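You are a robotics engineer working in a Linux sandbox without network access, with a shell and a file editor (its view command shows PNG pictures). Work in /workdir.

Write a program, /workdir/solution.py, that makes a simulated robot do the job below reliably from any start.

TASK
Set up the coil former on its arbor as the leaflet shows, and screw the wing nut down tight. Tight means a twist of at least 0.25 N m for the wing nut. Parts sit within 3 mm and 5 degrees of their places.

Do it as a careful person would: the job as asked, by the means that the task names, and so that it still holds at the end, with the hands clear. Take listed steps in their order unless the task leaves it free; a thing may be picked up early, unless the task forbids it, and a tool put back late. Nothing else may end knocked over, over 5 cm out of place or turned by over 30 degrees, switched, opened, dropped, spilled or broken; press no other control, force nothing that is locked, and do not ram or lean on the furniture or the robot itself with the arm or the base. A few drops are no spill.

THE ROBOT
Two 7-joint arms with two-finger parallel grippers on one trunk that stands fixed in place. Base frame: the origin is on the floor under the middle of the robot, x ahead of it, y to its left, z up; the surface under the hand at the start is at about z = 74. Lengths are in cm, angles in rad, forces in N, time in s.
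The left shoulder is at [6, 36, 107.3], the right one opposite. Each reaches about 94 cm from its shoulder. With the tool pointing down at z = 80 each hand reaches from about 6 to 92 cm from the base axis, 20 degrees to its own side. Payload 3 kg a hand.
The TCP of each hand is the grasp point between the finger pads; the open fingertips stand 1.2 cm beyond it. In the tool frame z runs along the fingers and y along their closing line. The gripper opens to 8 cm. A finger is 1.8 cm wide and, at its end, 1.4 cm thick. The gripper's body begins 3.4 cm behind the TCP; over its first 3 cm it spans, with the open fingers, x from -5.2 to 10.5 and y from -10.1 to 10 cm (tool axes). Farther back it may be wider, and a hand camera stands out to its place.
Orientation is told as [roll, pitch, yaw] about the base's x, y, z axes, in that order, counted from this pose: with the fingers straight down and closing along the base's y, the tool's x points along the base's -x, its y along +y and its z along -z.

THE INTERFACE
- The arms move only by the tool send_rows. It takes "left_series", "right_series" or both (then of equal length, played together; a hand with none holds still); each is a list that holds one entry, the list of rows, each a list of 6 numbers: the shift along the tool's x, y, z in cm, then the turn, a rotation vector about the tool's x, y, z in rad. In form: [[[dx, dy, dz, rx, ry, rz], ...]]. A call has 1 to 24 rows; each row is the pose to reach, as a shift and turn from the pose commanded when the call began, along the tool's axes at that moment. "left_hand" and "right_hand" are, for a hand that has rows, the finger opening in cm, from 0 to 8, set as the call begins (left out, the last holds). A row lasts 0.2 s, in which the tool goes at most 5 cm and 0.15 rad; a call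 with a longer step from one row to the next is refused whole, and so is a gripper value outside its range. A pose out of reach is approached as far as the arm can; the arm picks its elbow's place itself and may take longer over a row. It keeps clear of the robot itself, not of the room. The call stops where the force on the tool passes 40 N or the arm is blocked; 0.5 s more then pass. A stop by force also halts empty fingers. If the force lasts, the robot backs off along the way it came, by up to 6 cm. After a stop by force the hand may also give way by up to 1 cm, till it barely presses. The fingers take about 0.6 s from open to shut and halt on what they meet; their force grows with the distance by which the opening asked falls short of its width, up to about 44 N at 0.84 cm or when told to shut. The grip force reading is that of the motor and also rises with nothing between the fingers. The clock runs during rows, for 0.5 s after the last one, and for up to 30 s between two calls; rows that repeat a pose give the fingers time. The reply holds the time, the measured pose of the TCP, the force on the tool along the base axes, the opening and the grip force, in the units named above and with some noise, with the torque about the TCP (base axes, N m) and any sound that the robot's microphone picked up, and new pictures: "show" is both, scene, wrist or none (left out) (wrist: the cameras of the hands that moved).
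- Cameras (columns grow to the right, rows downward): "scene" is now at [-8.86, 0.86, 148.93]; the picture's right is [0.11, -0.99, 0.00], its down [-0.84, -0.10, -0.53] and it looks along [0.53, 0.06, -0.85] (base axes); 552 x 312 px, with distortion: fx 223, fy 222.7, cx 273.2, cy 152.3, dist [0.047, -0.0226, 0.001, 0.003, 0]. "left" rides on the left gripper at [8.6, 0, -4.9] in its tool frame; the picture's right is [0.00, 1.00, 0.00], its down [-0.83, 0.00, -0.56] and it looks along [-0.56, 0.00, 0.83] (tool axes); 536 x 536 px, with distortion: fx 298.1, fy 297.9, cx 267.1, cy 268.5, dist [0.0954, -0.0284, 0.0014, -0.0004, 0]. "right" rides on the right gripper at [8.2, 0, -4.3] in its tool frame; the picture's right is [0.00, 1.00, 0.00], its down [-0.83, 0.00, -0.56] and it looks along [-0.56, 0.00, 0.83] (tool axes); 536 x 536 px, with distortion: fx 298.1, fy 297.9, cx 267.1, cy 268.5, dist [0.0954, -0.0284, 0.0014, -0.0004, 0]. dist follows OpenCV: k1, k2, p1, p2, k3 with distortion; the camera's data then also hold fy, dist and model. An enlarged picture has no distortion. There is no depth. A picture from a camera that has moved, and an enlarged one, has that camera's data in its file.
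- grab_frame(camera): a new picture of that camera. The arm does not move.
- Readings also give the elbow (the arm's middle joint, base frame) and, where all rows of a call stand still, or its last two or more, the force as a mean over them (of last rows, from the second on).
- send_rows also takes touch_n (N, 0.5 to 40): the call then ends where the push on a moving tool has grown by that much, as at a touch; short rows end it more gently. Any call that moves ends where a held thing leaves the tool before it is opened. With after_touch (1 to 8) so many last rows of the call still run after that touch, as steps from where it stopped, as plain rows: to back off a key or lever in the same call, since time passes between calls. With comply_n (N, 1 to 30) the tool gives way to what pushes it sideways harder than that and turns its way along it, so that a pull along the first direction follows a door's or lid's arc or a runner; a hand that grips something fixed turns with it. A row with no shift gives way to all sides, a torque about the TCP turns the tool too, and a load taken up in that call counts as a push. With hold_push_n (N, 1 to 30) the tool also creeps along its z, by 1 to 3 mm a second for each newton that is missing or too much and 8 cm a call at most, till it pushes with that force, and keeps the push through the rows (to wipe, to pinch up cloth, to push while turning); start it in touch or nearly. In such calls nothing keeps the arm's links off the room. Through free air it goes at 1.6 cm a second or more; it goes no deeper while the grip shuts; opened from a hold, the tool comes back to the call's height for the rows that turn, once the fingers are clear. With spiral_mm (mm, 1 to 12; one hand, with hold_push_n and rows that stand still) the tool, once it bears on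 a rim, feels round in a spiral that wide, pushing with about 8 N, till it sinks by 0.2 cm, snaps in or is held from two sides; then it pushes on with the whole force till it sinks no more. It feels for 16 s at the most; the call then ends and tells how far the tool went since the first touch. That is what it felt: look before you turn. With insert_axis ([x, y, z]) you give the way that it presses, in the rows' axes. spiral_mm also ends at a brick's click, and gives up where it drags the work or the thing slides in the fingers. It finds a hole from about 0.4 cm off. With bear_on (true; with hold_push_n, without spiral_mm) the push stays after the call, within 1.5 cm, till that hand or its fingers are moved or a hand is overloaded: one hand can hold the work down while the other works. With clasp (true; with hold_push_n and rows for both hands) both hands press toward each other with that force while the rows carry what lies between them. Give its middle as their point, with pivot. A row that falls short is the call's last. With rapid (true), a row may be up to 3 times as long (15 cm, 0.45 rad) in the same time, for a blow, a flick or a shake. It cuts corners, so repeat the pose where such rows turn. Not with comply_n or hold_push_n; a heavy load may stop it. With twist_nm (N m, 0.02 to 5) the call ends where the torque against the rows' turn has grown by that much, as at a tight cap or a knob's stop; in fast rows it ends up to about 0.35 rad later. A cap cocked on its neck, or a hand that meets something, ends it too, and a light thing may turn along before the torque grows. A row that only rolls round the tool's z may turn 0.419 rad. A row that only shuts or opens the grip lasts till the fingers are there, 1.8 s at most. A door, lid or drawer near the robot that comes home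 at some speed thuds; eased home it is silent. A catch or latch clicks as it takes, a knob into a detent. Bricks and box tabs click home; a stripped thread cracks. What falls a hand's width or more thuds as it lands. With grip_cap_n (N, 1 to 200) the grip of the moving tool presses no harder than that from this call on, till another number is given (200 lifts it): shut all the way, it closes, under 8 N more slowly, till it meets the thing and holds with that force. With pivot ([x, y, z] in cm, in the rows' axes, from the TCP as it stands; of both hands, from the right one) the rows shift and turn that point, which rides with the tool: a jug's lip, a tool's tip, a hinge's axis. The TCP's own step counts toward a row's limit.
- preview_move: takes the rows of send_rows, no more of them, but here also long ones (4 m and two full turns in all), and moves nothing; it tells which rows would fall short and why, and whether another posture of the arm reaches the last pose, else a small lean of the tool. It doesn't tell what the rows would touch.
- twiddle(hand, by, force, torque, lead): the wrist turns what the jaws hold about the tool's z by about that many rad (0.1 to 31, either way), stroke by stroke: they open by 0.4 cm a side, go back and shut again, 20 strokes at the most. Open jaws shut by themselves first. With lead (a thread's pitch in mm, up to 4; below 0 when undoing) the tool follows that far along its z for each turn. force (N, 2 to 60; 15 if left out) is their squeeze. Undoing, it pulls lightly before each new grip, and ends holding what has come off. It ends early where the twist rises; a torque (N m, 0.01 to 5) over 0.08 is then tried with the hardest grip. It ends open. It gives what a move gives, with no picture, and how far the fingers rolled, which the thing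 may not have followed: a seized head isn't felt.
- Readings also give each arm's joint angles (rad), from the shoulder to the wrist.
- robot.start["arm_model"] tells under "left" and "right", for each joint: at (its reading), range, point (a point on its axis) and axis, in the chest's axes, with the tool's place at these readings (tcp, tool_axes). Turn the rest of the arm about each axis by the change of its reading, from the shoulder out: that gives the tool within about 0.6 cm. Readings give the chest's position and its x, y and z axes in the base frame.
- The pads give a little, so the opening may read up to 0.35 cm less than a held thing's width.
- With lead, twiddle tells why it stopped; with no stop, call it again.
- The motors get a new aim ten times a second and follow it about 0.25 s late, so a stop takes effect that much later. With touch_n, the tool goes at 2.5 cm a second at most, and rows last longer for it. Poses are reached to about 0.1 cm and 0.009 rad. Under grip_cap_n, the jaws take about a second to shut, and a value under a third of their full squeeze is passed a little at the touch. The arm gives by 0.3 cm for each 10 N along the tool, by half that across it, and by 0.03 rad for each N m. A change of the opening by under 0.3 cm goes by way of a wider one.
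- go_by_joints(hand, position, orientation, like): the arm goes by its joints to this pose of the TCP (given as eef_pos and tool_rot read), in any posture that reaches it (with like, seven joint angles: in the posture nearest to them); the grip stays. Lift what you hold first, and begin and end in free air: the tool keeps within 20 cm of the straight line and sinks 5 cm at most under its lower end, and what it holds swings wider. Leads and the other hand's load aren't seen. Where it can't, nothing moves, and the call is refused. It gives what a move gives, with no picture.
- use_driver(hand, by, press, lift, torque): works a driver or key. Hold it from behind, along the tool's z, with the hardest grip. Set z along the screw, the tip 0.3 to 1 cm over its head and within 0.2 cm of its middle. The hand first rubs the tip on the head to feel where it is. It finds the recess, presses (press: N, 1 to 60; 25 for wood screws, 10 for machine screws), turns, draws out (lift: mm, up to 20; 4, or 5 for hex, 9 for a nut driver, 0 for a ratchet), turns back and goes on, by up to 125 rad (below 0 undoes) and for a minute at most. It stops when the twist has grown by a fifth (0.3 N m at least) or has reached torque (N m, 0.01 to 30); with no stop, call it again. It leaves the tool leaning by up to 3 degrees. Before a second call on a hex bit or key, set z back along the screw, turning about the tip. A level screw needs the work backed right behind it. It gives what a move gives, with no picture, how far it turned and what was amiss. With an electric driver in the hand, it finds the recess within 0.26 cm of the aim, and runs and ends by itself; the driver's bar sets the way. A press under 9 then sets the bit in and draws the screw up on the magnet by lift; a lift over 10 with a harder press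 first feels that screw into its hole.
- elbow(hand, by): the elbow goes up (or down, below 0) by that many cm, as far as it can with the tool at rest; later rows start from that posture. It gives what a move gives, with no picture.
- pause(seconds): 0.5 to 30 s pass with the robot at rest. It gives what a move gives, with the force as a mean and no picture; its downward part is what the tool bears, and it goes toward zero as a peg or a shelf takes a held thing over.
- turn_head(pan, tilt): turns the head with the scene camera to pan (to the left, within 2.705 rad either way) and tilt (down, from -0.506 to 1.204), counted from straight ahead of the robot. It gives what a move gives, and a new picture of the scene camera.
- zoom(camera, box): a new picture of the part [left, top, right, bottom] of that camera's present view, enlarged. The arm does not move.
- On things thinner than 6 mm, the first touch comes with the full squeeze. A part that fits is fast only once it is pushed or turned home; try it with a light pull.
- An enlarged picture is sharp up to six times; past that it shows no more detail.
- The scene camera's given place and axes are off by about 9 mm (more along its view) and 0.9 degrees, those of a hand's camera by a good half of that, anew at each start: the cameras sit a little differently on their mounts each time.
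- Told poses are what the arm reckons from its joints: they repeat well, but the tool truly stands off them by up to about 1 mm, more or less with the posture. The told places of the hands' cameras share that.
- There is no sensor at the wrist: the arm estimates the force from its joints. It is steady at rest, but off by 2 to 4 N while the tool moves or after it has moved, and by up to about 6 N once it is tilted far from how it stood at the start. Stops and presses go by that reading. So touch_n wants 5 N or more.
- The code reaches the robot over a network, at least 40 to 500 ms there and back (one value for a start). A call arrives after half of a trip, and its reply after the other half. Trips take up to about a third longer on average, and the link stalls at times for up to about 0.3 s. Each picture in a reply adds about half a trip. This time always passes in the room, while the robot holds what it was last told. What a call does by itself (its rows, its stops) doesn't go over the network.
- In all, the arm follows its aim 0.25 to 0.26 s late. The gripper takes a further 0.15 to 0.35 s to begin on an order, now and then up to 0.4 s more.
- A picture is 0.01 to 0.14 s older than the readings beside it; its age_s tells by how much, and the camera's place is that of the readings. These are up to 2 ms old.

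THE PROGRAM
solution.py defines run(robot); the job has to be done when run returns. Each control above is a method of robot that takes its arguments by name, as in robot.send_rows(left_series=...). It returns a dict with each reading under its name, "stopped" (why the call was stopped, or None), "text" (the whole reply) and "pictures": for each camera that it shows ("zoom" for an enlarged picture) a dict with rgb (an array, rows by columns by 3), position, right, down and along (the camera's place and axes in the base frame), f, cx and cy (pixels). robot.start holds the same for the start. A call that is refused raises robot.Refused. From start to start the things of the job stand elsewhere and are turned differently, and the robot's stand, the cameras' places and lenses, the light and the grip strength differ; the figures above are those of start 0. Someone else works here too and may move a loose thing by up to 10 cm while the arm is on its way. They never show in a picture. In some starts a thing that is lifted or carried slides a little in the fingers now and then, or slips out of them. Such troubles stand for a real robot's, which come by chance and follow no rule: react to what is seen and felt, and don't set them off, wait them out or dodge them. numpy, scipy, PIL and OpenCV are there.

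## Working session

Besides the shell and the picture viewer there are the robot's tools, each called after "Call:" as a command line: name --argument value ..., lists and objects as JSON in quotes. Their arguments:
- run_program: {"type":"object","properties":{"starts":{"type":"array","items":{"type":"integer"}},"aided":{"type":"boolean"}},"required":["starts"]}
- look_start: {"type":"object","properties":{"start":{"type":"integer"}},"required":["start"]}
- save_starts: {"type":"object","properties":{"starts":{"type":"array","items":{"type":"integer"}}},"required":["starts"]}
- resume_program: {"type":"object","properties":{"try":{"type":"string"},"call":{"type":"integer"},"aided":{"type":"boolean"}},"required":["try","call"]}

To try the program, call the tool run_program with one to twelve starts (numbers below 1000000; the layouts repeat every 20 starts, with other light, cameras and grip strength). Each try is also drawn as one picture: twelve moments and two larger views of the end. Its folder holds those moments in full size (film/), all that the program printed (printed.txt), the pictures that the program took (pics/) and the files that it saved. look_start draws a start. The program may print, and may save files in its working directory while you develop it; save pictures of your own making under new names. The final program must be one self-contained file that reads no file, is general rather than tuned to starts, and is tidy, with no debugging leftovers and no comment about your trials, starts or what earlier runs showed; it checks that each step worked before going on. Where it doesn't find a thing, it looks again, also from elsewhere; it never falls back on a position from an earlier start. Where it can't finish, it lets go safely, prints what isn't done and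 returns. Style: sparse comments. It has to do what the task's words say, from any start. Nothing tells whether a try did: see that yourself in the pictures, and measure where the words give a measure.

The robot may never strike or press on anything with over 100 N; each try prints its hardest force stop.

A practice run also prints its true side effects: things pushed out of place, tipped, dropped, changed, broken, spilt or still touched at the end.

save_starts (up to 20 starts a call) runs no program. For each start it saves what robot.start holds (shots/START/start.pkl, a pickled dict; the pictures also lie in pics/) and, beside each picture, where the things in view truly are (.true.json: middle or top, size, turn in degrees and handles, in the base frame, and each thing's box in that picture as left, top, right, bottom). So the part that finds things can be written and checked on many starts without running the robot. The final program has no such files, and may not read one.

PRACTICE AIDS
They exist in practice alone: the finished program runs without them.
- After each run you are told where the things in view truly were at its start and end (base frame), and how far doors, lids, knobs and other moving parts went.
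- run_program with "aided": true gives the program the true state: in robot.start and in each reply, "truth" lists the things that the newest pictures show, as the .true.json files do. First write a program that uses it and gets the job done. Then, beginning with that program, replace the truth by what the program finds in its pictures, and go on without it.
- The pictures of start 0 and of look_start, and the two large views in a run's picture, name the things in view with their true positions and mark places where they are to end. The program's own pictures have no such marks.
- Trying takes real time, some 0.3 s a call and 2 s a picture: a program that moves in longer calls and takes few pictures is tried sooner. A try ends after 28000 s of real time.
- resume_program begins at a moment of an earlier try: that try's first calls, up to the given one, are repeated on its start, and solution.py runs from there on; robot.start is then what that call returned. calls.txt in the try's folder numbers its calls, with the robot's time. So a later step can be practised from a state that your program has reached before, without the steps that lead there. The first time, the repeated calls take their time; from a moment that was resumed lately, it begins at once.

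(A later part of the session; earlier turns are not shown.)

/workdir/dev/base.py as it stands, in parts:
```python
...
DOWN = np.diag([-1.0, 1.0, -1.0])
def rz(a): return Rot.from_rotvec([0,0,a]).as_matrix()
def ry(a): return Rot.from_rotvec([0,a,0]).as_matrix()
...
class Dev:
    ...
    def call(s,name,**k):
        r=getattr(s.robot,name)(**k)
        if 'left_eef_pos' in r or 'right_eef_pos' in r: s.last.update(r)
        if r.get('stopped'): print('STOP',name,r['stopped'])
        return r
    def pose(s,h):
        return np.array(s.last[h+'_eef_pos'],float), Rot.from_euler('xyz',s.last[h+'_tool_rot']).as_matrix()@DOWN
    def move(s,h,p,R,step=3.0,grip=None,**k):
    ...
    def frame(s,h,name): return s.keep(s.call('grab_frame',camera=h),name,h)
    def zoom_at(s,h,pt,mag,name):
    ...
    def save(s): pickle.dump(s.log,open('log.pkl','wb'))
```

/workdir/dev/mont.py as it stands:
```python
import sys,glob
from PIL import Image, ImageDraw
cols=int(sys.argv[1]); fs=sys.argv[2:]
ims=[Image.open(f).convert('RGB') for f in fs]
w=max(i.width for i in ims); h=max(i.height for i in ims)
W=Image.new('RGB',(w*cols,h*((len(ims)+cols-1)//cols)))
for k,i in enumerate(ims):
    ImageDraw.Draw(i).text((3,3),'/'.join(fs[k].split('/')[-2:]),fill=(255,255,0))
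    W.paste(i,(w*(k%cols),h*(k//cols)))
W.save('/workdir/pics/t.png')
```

Call:
run_program --starts '[2]' --aided true

```text
start 2: the program ran to its end; ended at 20 s after 11 calls; force stops 0; side effects: none; picture: runs/005_start2/film.png
truly, at the start (base frame, cm): former cheek middle [34.8, 9.8, 75.9], turned -94.0 degrees; large former block middle [50.6, -36.2, 74.8], turned -138.0 degrees; former cheek middle [43.6, 9.4, 75.9], turned -92.0 degrees; small former block middle [42.0, -17.3, 74.8], turned 46.0 degrees; former cheek middle [52.4, 9.1, 75.9], turned -90.0 degrees; clamp collar middle [38.5, -5.6, 74.5], turned -14.0 degrees; wing nut middle [47.2, 0.6, 75.2], turned 170.0 degrees; coil former leaflet middle [73.5, -8.3, 87.3], turned -92.0 degrees; gearbox leaflet middle [73.4, 44.0, 87.3], turned -90.0 degrees; clutch spindle middle [51.0, 42.3, 79.6], turned -90.0 degrees; gear cover middle [51.0, 44.0, 79.8], turned -90.0 degrees; stripped gear middle [51.0, 44.7, 78.6], turned -90.0 degrees; scrap tray middle [53.5, 28.0, 75.2], turned -90.0 degrees
truly, at the end (base frame, cm): former cheek middle [34.8, 9.8, 75.9], turned -94.0 degrees; large former block middle [50.6, -36.2, 74.8], turned -138.0 degrees; former cheek middle [43.6, 9.4, 75.9], turned -92.0 degrees; small former block middle [42.0, -17.3, 74.8], turned 46.0 degrees; former cheek middle [52.4, 9.1, 75.9], turned -90.0 degrees; clamp collar middle [38.5, -5.6, 74.5], turned -14.0 degrees; wing nut middle [47.2, 0.6, 75.2], turned 170.0 degrees; cheek rest middle [43.6, 9.4, 74.8], turned -92.0 degrees; scrap tray middle [53.5, 28.0, 75.2], turned -90.0 degrees; clutch spindle middle [51.0, 42.3, 79.6], turned -90.0 degrees; gear cover middle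 [51.0, 44.0, 79.8], turned -90.0 degrees; coil former leaflet middle [73.5, -8.3, 87.3], turned -92.0 degrees
time: 8.1
left_eef_pos: [41.96, 21.97, 107.98]
left_tool_rot: [-0.005, -0.981, -1.562]
left_wrist_force: [0.0, 0.8, -1.3]
left_ft_torque: [-0.19, 0.13, -0.11]
left_grip_width: 8.0
left_gripper_force: 0.0
left_joint angles: [0.962, -0.822, -0.902, 2.758, 0.487, 0.81, -1.696]
left_elbow: [0.11, 55.78, 132.59]
right_eef_pos: [41.97, -8.01, 105.03]
right_tool_rot: [0.002, -0.002, -0.002]
right_wrist_force: [-0.9, -1.4, -0.3]
right_ft_torque: [0.15, -0.23, 0.0]
right_grip_width: 8.0
right_gripper_force: 0.0
right_joint angles: [0.326, -0.265, 0.321, 2.403, 0.099, 0.99, 0.585]
right_elbow: [4.49, -33.8, 139.81]
left joints allow a turn about the tool's z of: [2.793, -4.189]
chest position: [-0.01, 0.01, 107.3]
chest axes: [[1.0, -0.0001, 0.0], [0.0001, 1.0, 0.0], [0.0, 0.0, 1.0]]
head pan, tilt: [-0.047, 0.935]
```

```bash
cd /workdir/runs/005_start2; python3 ../../dev/mont.py 3 g0.png g0z.png g1z.png g2z.png g3z.png g4z.png
```

```text
(no output)
```

View /workdir/pics/t.png

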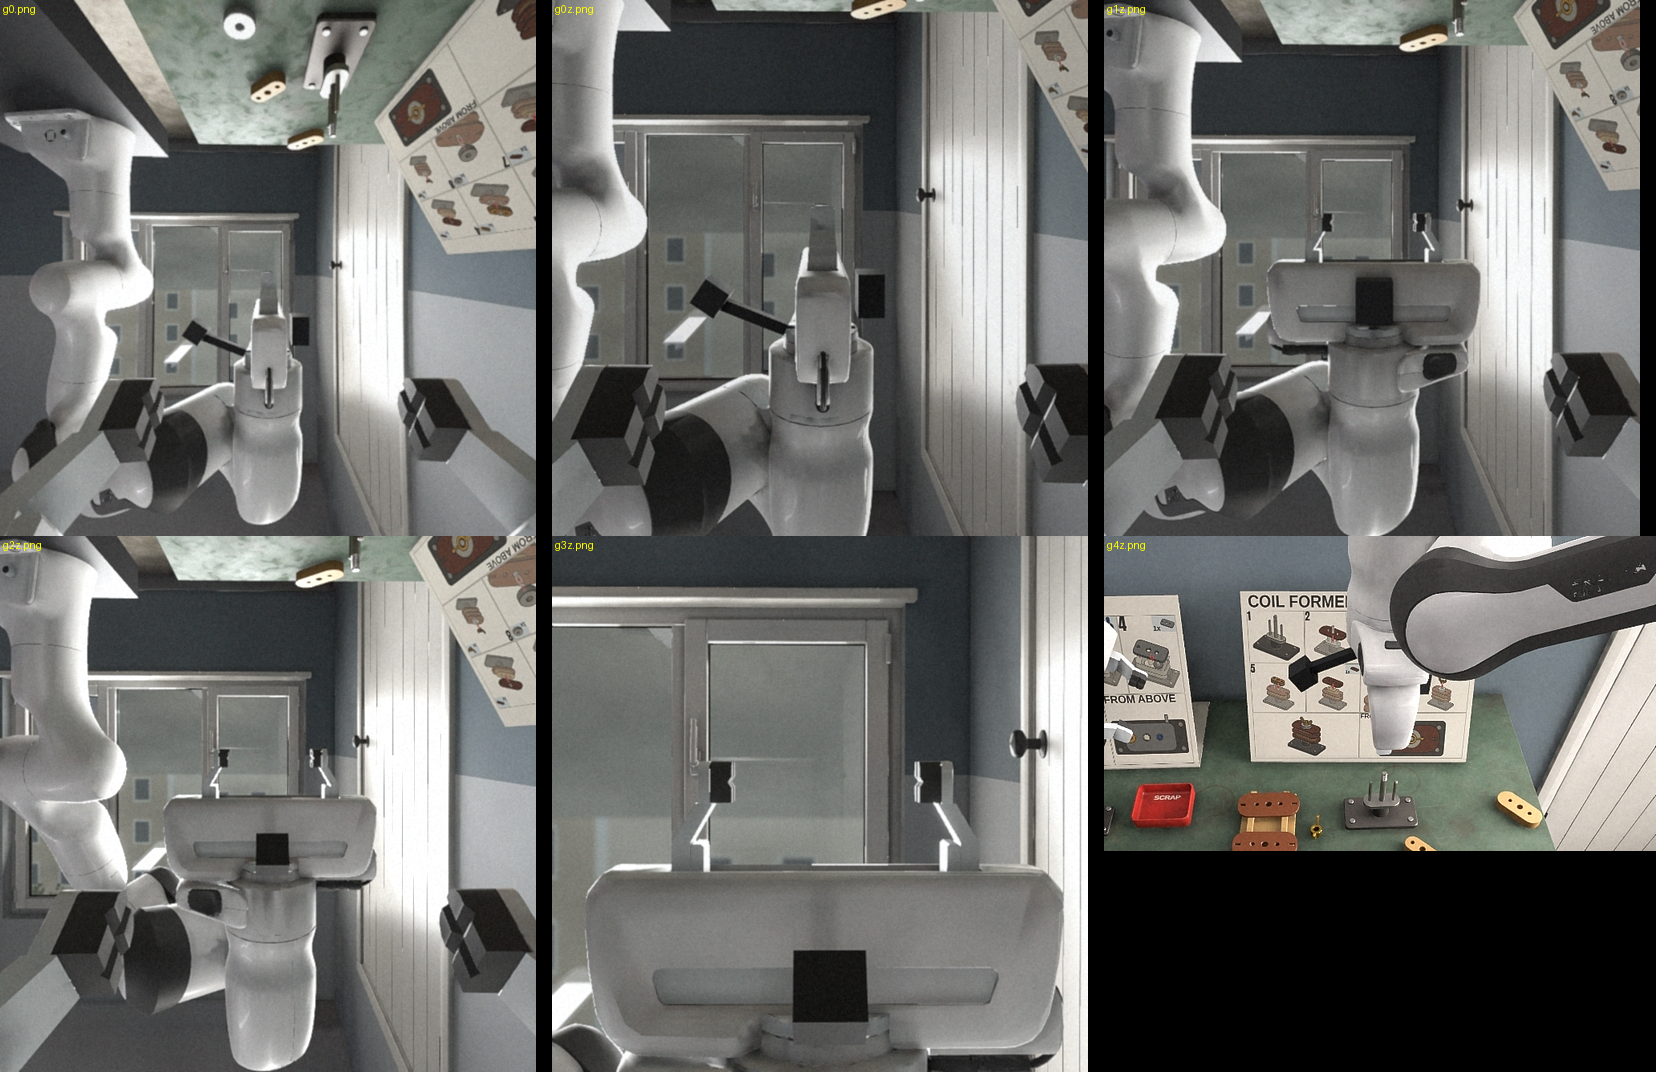

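```bash
cd /workdir; cat dev/base.py > solution.py; cat >> solution.py <<'E'
def look(d,h,target,yaw,tilt,dist,mag,name,side=0.0):
    # tool pitched by tilt (camera side up), camera `dist` from target, target `side` rad off the camera axis
    R=rz(yaw)@ry(tilt)@DOWN
    a=0.597+side
    v=R@np.array([-np.sin(a),0,np.cos(a)])
    p=np.array(target)-v*dist-R@np.array([8.4,0,-4.6])
    d.move(h,p,R); d.zoom_at(h,target,mag,name)
def run(robot):
    d=Dev(robot)
    d.move('right',[42,-8,105],DOWN)
    d.move('left',[42,30,115],DOWN)
    R=rz(-np.pi/2)@ry(-0.98)@DOWN
    d.move('left',[42,22,106],R)
    d.move('right',[42,-8,105],rz(-np.pi/2)@DOWN,grip=3)
    d.zoom_at('left',[42,-8,106],6,'f0')
    d.move('right',[42,-8,105],rz(-np.pi/2)@DOWN,grip=0)
    d.call('pause',seconds=1)
    d.zoom_at('left',[42,-8,106],6,'f1')
    d.frame('right','own0')
    d.move('right',[42,-8,105],rz(-0.6)@DOWN,grip=8)
    d.zoom_at('left',[42,-8,106],4,'f2')
    d.move('right',[42,-8,105],DOWN,grip=8)
    d.zoom_at('left',[42,-8,108],3,'f3')
    d.zoom_at('right',[42,-12,105],4,'own1')
    d.move('right',[35,-30,105],DOWN,grip=8)
    d.move('left',[62,40,118],rz(-np.pi/2)@ry(-0.5)@DOWN)
    d.frame('left','leafside')
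    d.move('left',[45,45,115],DOWN)
    A=[51,-11,79]
    k=0
    for yaw,tilt,dist,side in [(0,0,20,0),(0,0.5,20,0),(np.pi/2,0,20,0),(np.pi/2,0.5,20,0),(np.pi/2,-0.3,20,-0.2),(np.pi/4,0,26,0.2),(-1.0,0,22,0),(-1.0,0.4,22,-0.2),(2.6,0,22,-0.3)]:
        look(d,'right',A,yaw,tilt,dist,2.2,f'arb{k}',side); k+=1
    for n,P,m in [('sb',[42,-17.3,75.6],3.2),('col',[38.5,-5.6,75],5),('nut',[47.2,0.6,75.2],4),('ch',[34.8,9.8,76.2],2.5),('lb',[50.6,-36.2,75.6],3)]:
        for j,(yaw,tilt) in enumerate([(0,0),(np.pi/2,0),(np.pi/4,0.5)]):
            look(d,'right',P,yaw,tilt,24,m,f'{n}{j}')
    d.save()
E
python3 - <<'E'
import pickle,numpy as np
from scipy.spatial.transform import Rotation as Rot
np.set_printoptions(precision=2,suppress=True)
L={e['name']:e for e in pickle.load(open('runs/005_start2/log.pkl','rb'))}
def tool(n,u,y=-8):
    e=L[n]; A=np.array([e['right'],e['down'],e['along']]); d=A.T@np.r_[(np.array(u)-[e['cx'],e['cy']])/e['f'],1]; c=e['position']
    P=c+d*(y-c[1])/d[1]
    R=Rot.from_euler('xyz',e['read']['right_tool_rot']).as_matrix()@np.diag([-1,1,-1])
    return R.T@(P-e['read']['right_eef_pos'])
for u in [(138,299),(157,280),(176,293),(161,319),(236,330),(307,274),(333,269),(333,318),(307,318),(217,345),(321,345)]: print(u,tool('g0z',u))
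for u in [(244,290),(298,290),(248,262),(292,262),(244,378),(298,378),(260,207),(280,207),(256,270),(286,270)]: print('near',u,tool('g0z',u,2),tool('g0z',u,-3))
for u in [(157,226),(183,226),(183,266),(157,266),(120,330),(158,330),(34,355),(511,355),(60,333),(490,333),(362,226),(388,226),(60,510)]: print(u,tool('g3z',u,-7),tool('g3z',u,-6))
E
```

```text
(138, 299) [10.77  0.   -7.18]
(157, 280) [ 9.19  0.   -5.57]
(176, 293) [ 7.58  0.01 -6.65]
(161, 319) [ 8.83  0.01 -8.85]
(236, 330) [ 2.51  0.02 -9.75]
(307, 274) [-3.44  0.03 -4.99]
(333, 269) [-5.63  0.03 -4.55]
(333, 318) [-5.66  0.04 -8.69]
(307, 318) [-3.47  0.03 -8.7 ]
(217, 345) [  4.11   0.02 -11.03]
(321, 345) [ -4.67   0.04 -10.98]
near (244, 290) [ 1.42 10.02 -4.32] [ 1.64  5.02 -5.34]
near (298, 290) [-1.96 10.02 -4.3 ] [-2.33  5.03 -5.32]
near (248, 262) [ 1.18 10.01 -2.56] [ 1.36  5.01 -3.28]
near (292, 262) [-1.57 10.02 -2.54] [-1.87  5.02 -3.26]
near (244, 378) [ 1.38 10.03 -9.84] [  1.6    5.03 -11.82]
near (298, 378) [-2.   10.03 -9.82] [ -2.37   5.04 -11.8 ]
near (260, 207) [ 0.45 10.01  0.88] [0.51 5.01 0.76]
near (280, 207) [-0.8  10.01  0.89] [-0.96  5.01  0.77]
near (256, 270) [ 0.68 10.01 -3.06] [ 0.77  5.02 -3.87]
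near (286, 270) [-1.2  10.02 -3.05] [-1.43  5.02 -3.85]
(157, 226) [ 1.03 -4.63  0.82] [ 2.03 -4.51  0.83]
(183, 226) [ 1.03 -3.54  0.82] [ 2.03 -3.45  0.84]
(183, 266) [ 1.03 -3.54 -0.85] [ 2.03 -3.45 -0.79]
(157, 266) [ 1.03 -4.63 -0.86] [ 2.03 -4.51 -0.8 ]
(120, 330) [ 1.02 -6.17 -3.54] [ 2.02 -6.01 -3.41]
(158, 330) [ 1.02 -4.58 -3.54] [ 2.02 -4.46 -3.41]
(34, 355) [ 1.01 -9.76 -4.6 ] [ 2.01 -9.51 -4.44]
(511, 355) [ 1.02 10.23 -4.54] [ 2.02  9.96 -4.38]
(60, 333) [ 1.02 -8.68 -3.67] [ 2.02 -8.45 -3.54]
(490, 333) [ 1.02  9.34 -3.62] [ 2.02  9.09 -3.49]
(362, 226) [1.03 3.95 0.85] [2.03 3.84 0.86]
(388, 226) [1.03 5.04 0.85] [2.03 4.9  0.87]
(60, 510) [  0.99  -8.66 -11.1 ] [  2.    -8.43 -10.77]
```

Call:
run_program --starts '[2]' --aided true

```text
start 2: the program ran to its end; ended at 113 s after 66 calls; force stops 0; side effects: none; picture: runs/006_start2/film.png
truly, at the start (base frame, cm): former cheek middle [34.8, 9.8, 75.9], turned -94.0 degrees; large former block middle [50.6, -36.2, 74.8], turned -138.0 degrees; former cheek middle [43.6, 9.4, 75.9], turned -92.0 degrees; small former block middle [42.0, -17.3, 74.8], turned 46.0 degrees; former cheek middle [52.4, 9.1, 75.9], turned -90.0 degrees; clamp collar middle [38.5, -5.6, 74.5], turned -14.0 degrees; wing nut middle [47.2, 0.6, 75.2], turned 170.0 degrees; coil former leaflet middle [73.5, -8.3, 87.3], turned -92.0 degrees; gearbox leaflet middle [73.4, 44.0, 87.3], turned -90.0 degrees; clutch spindle middle [51.0, 42.3, 79.6], turned -90.0 degrees; gear cover middle [51.0, 44.0, 79.8], turned -90.0 degrees; stripped gear middle [51.0, 44.7, 78.6], turned -90.0 degrees; scrap tray middle [53.5, 28.0, 75.2], turned -90.0 degrees
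truly, at the end (base frame, cm): former cheek middle [34.8, 9.8, 75.9], turned -94.0 degrees; large former block middle [50.6, -36.2, 74.8], turned -138.0 degrees; former cheek middle [43.6, 9.4, 75.9], turned -92.0 degrees; small former block middle [42.0, -17.3, 74.8], turned 46.0 degrees; former cheek middle [52.4, 9.1, 75.9], turned -90.0 degrees; clamp collar middle [38.5, -5.6, 74.5], turned -14.0 degrees; wing nut middle [47.2, 0.6, 75.2], turned 170.0 degrees; coil former leaflet middle [73.5, -8.3, 87.3], turned -92.0 degrees; gear cover middle [51.0, 44.0, 79.8], turned -90.0 degrees; clutch spindle middle [51.0, 42.3, 79.6], turned -90.0 degrees; new gear middle [52.0, 58.5, 77.0], turned -90.0 degrees; gearbox leaflet middle [73.4, 44.0, 87.3], turned -90.0 degrees; gear block middle [52.0, 58.5, 74.9], turned -90.0 degrees; scrap tray middle [53.5, 28.0, 75.2], turned -90.0 degrees
```

```bash
cd /workdir/runs/006_start2; python3 ../../dev/mont.py 3 f0.png f1.png f2.png f3.png own0.png leafside.png; cp ../../pics/t.png ../../pics/t1.png; python3 ../../dev/mont.py 3 arb?.png
```

```text
(no output)
```

View /workdir/pics/t1.png

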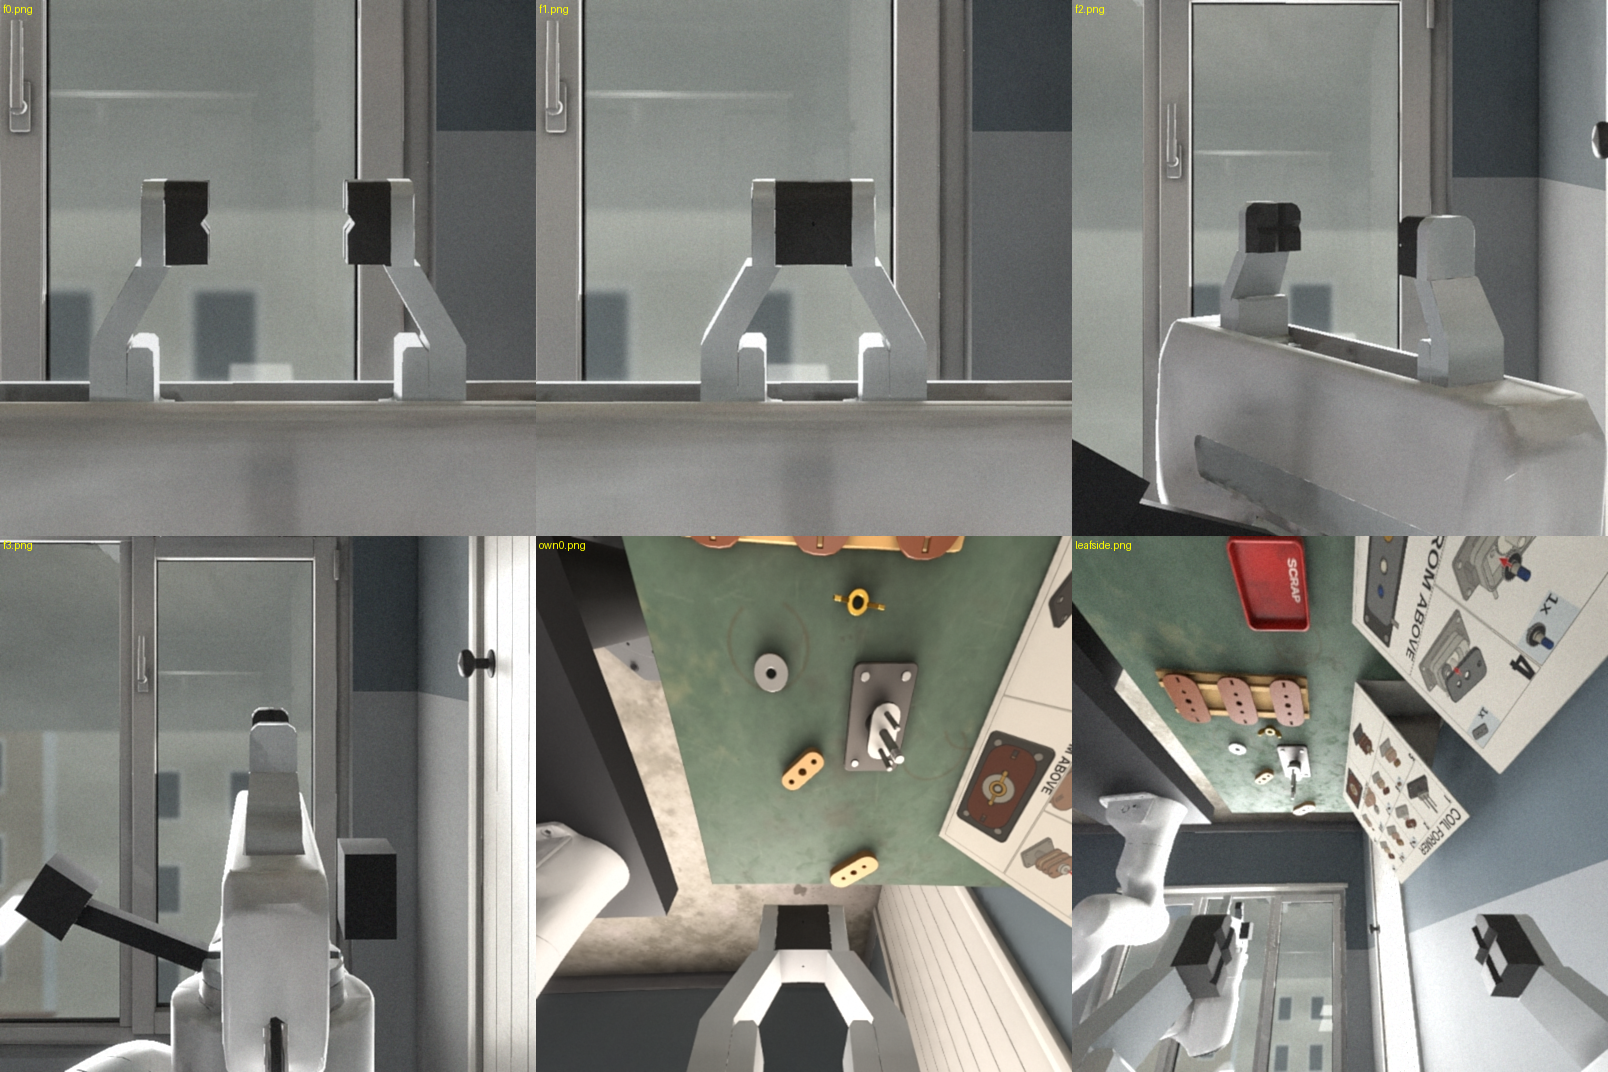

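View /workdir/pics/t.png

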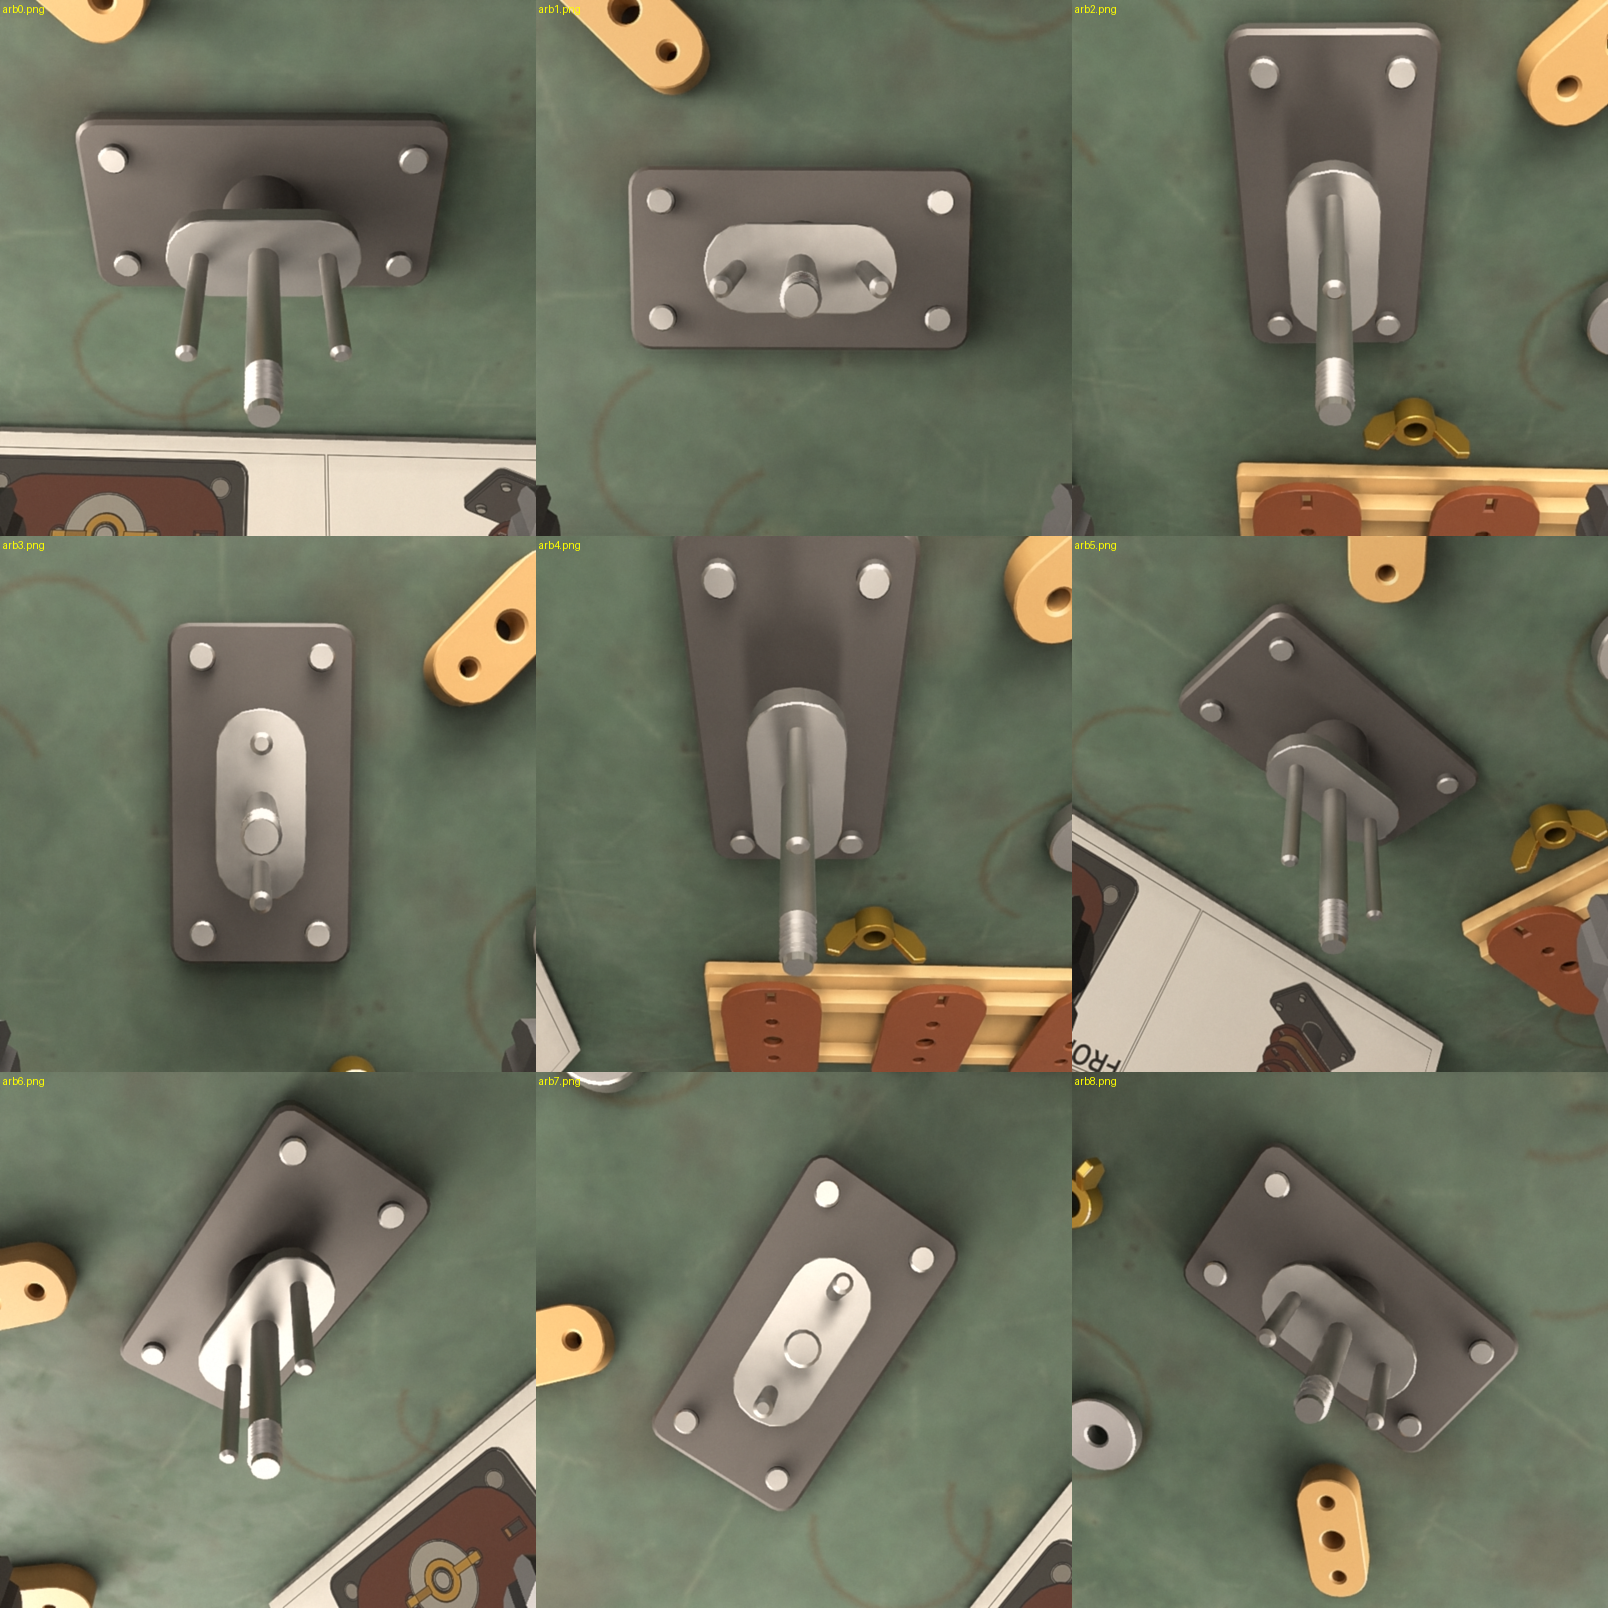

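```bash
cd /workdir; cat dev/base.py > solution.py; cat >> solution.py <<'E'
def run(robot):
    d=Dev(robot)
    s=robot.start['pictures']['scene']
    aim=s['position']+s['along']*(74-s['position'][2])/s['along'][2]
    for h in ('left','right'):
        p,R=d.pose(h); d.move(h,[p[0],p[1],max(p[2],111)],R)
    d.move('left',[35,50,112],DOWN)
    d.move('right',[35,-50,112],DOWN)
    d.frame('scene','scene')
    d.zoom_at('scene',aim+[4,0,0],2.3,'scenez')
    T=[t for t in d.log[0]['truth'] if t['name']=='coil former leaflet']
    if T: d.zoom_at('scene',T[0]['centre'],3,'leaf')
    R=ry(0.45)@DOWN
    d.move('right',[min(aim[0]+4,62),aim[1]-5,108],R)
    d.frame('right','overR')
    if abs(aim[0]-38)<1:
        r=robot.preview_move(right_series=[[[0,0,5,0,0,0],[-70,0,5,0,0,0],[0,0,5,0,0,2.5]]]); print(r)
        r=robot.preview_move(right_series=[[[0,0,5,0,0,0],[0,0,5,0,0,-2.5]]]); print(r)
    d.move('right',[35,-50,112],DOWN)
    d.move('left',[min(aim[0]+4,62),aim[1]+5,108],R)
    d.frame('left','overL')
    d.save()
E
```

```text
(no output)
```

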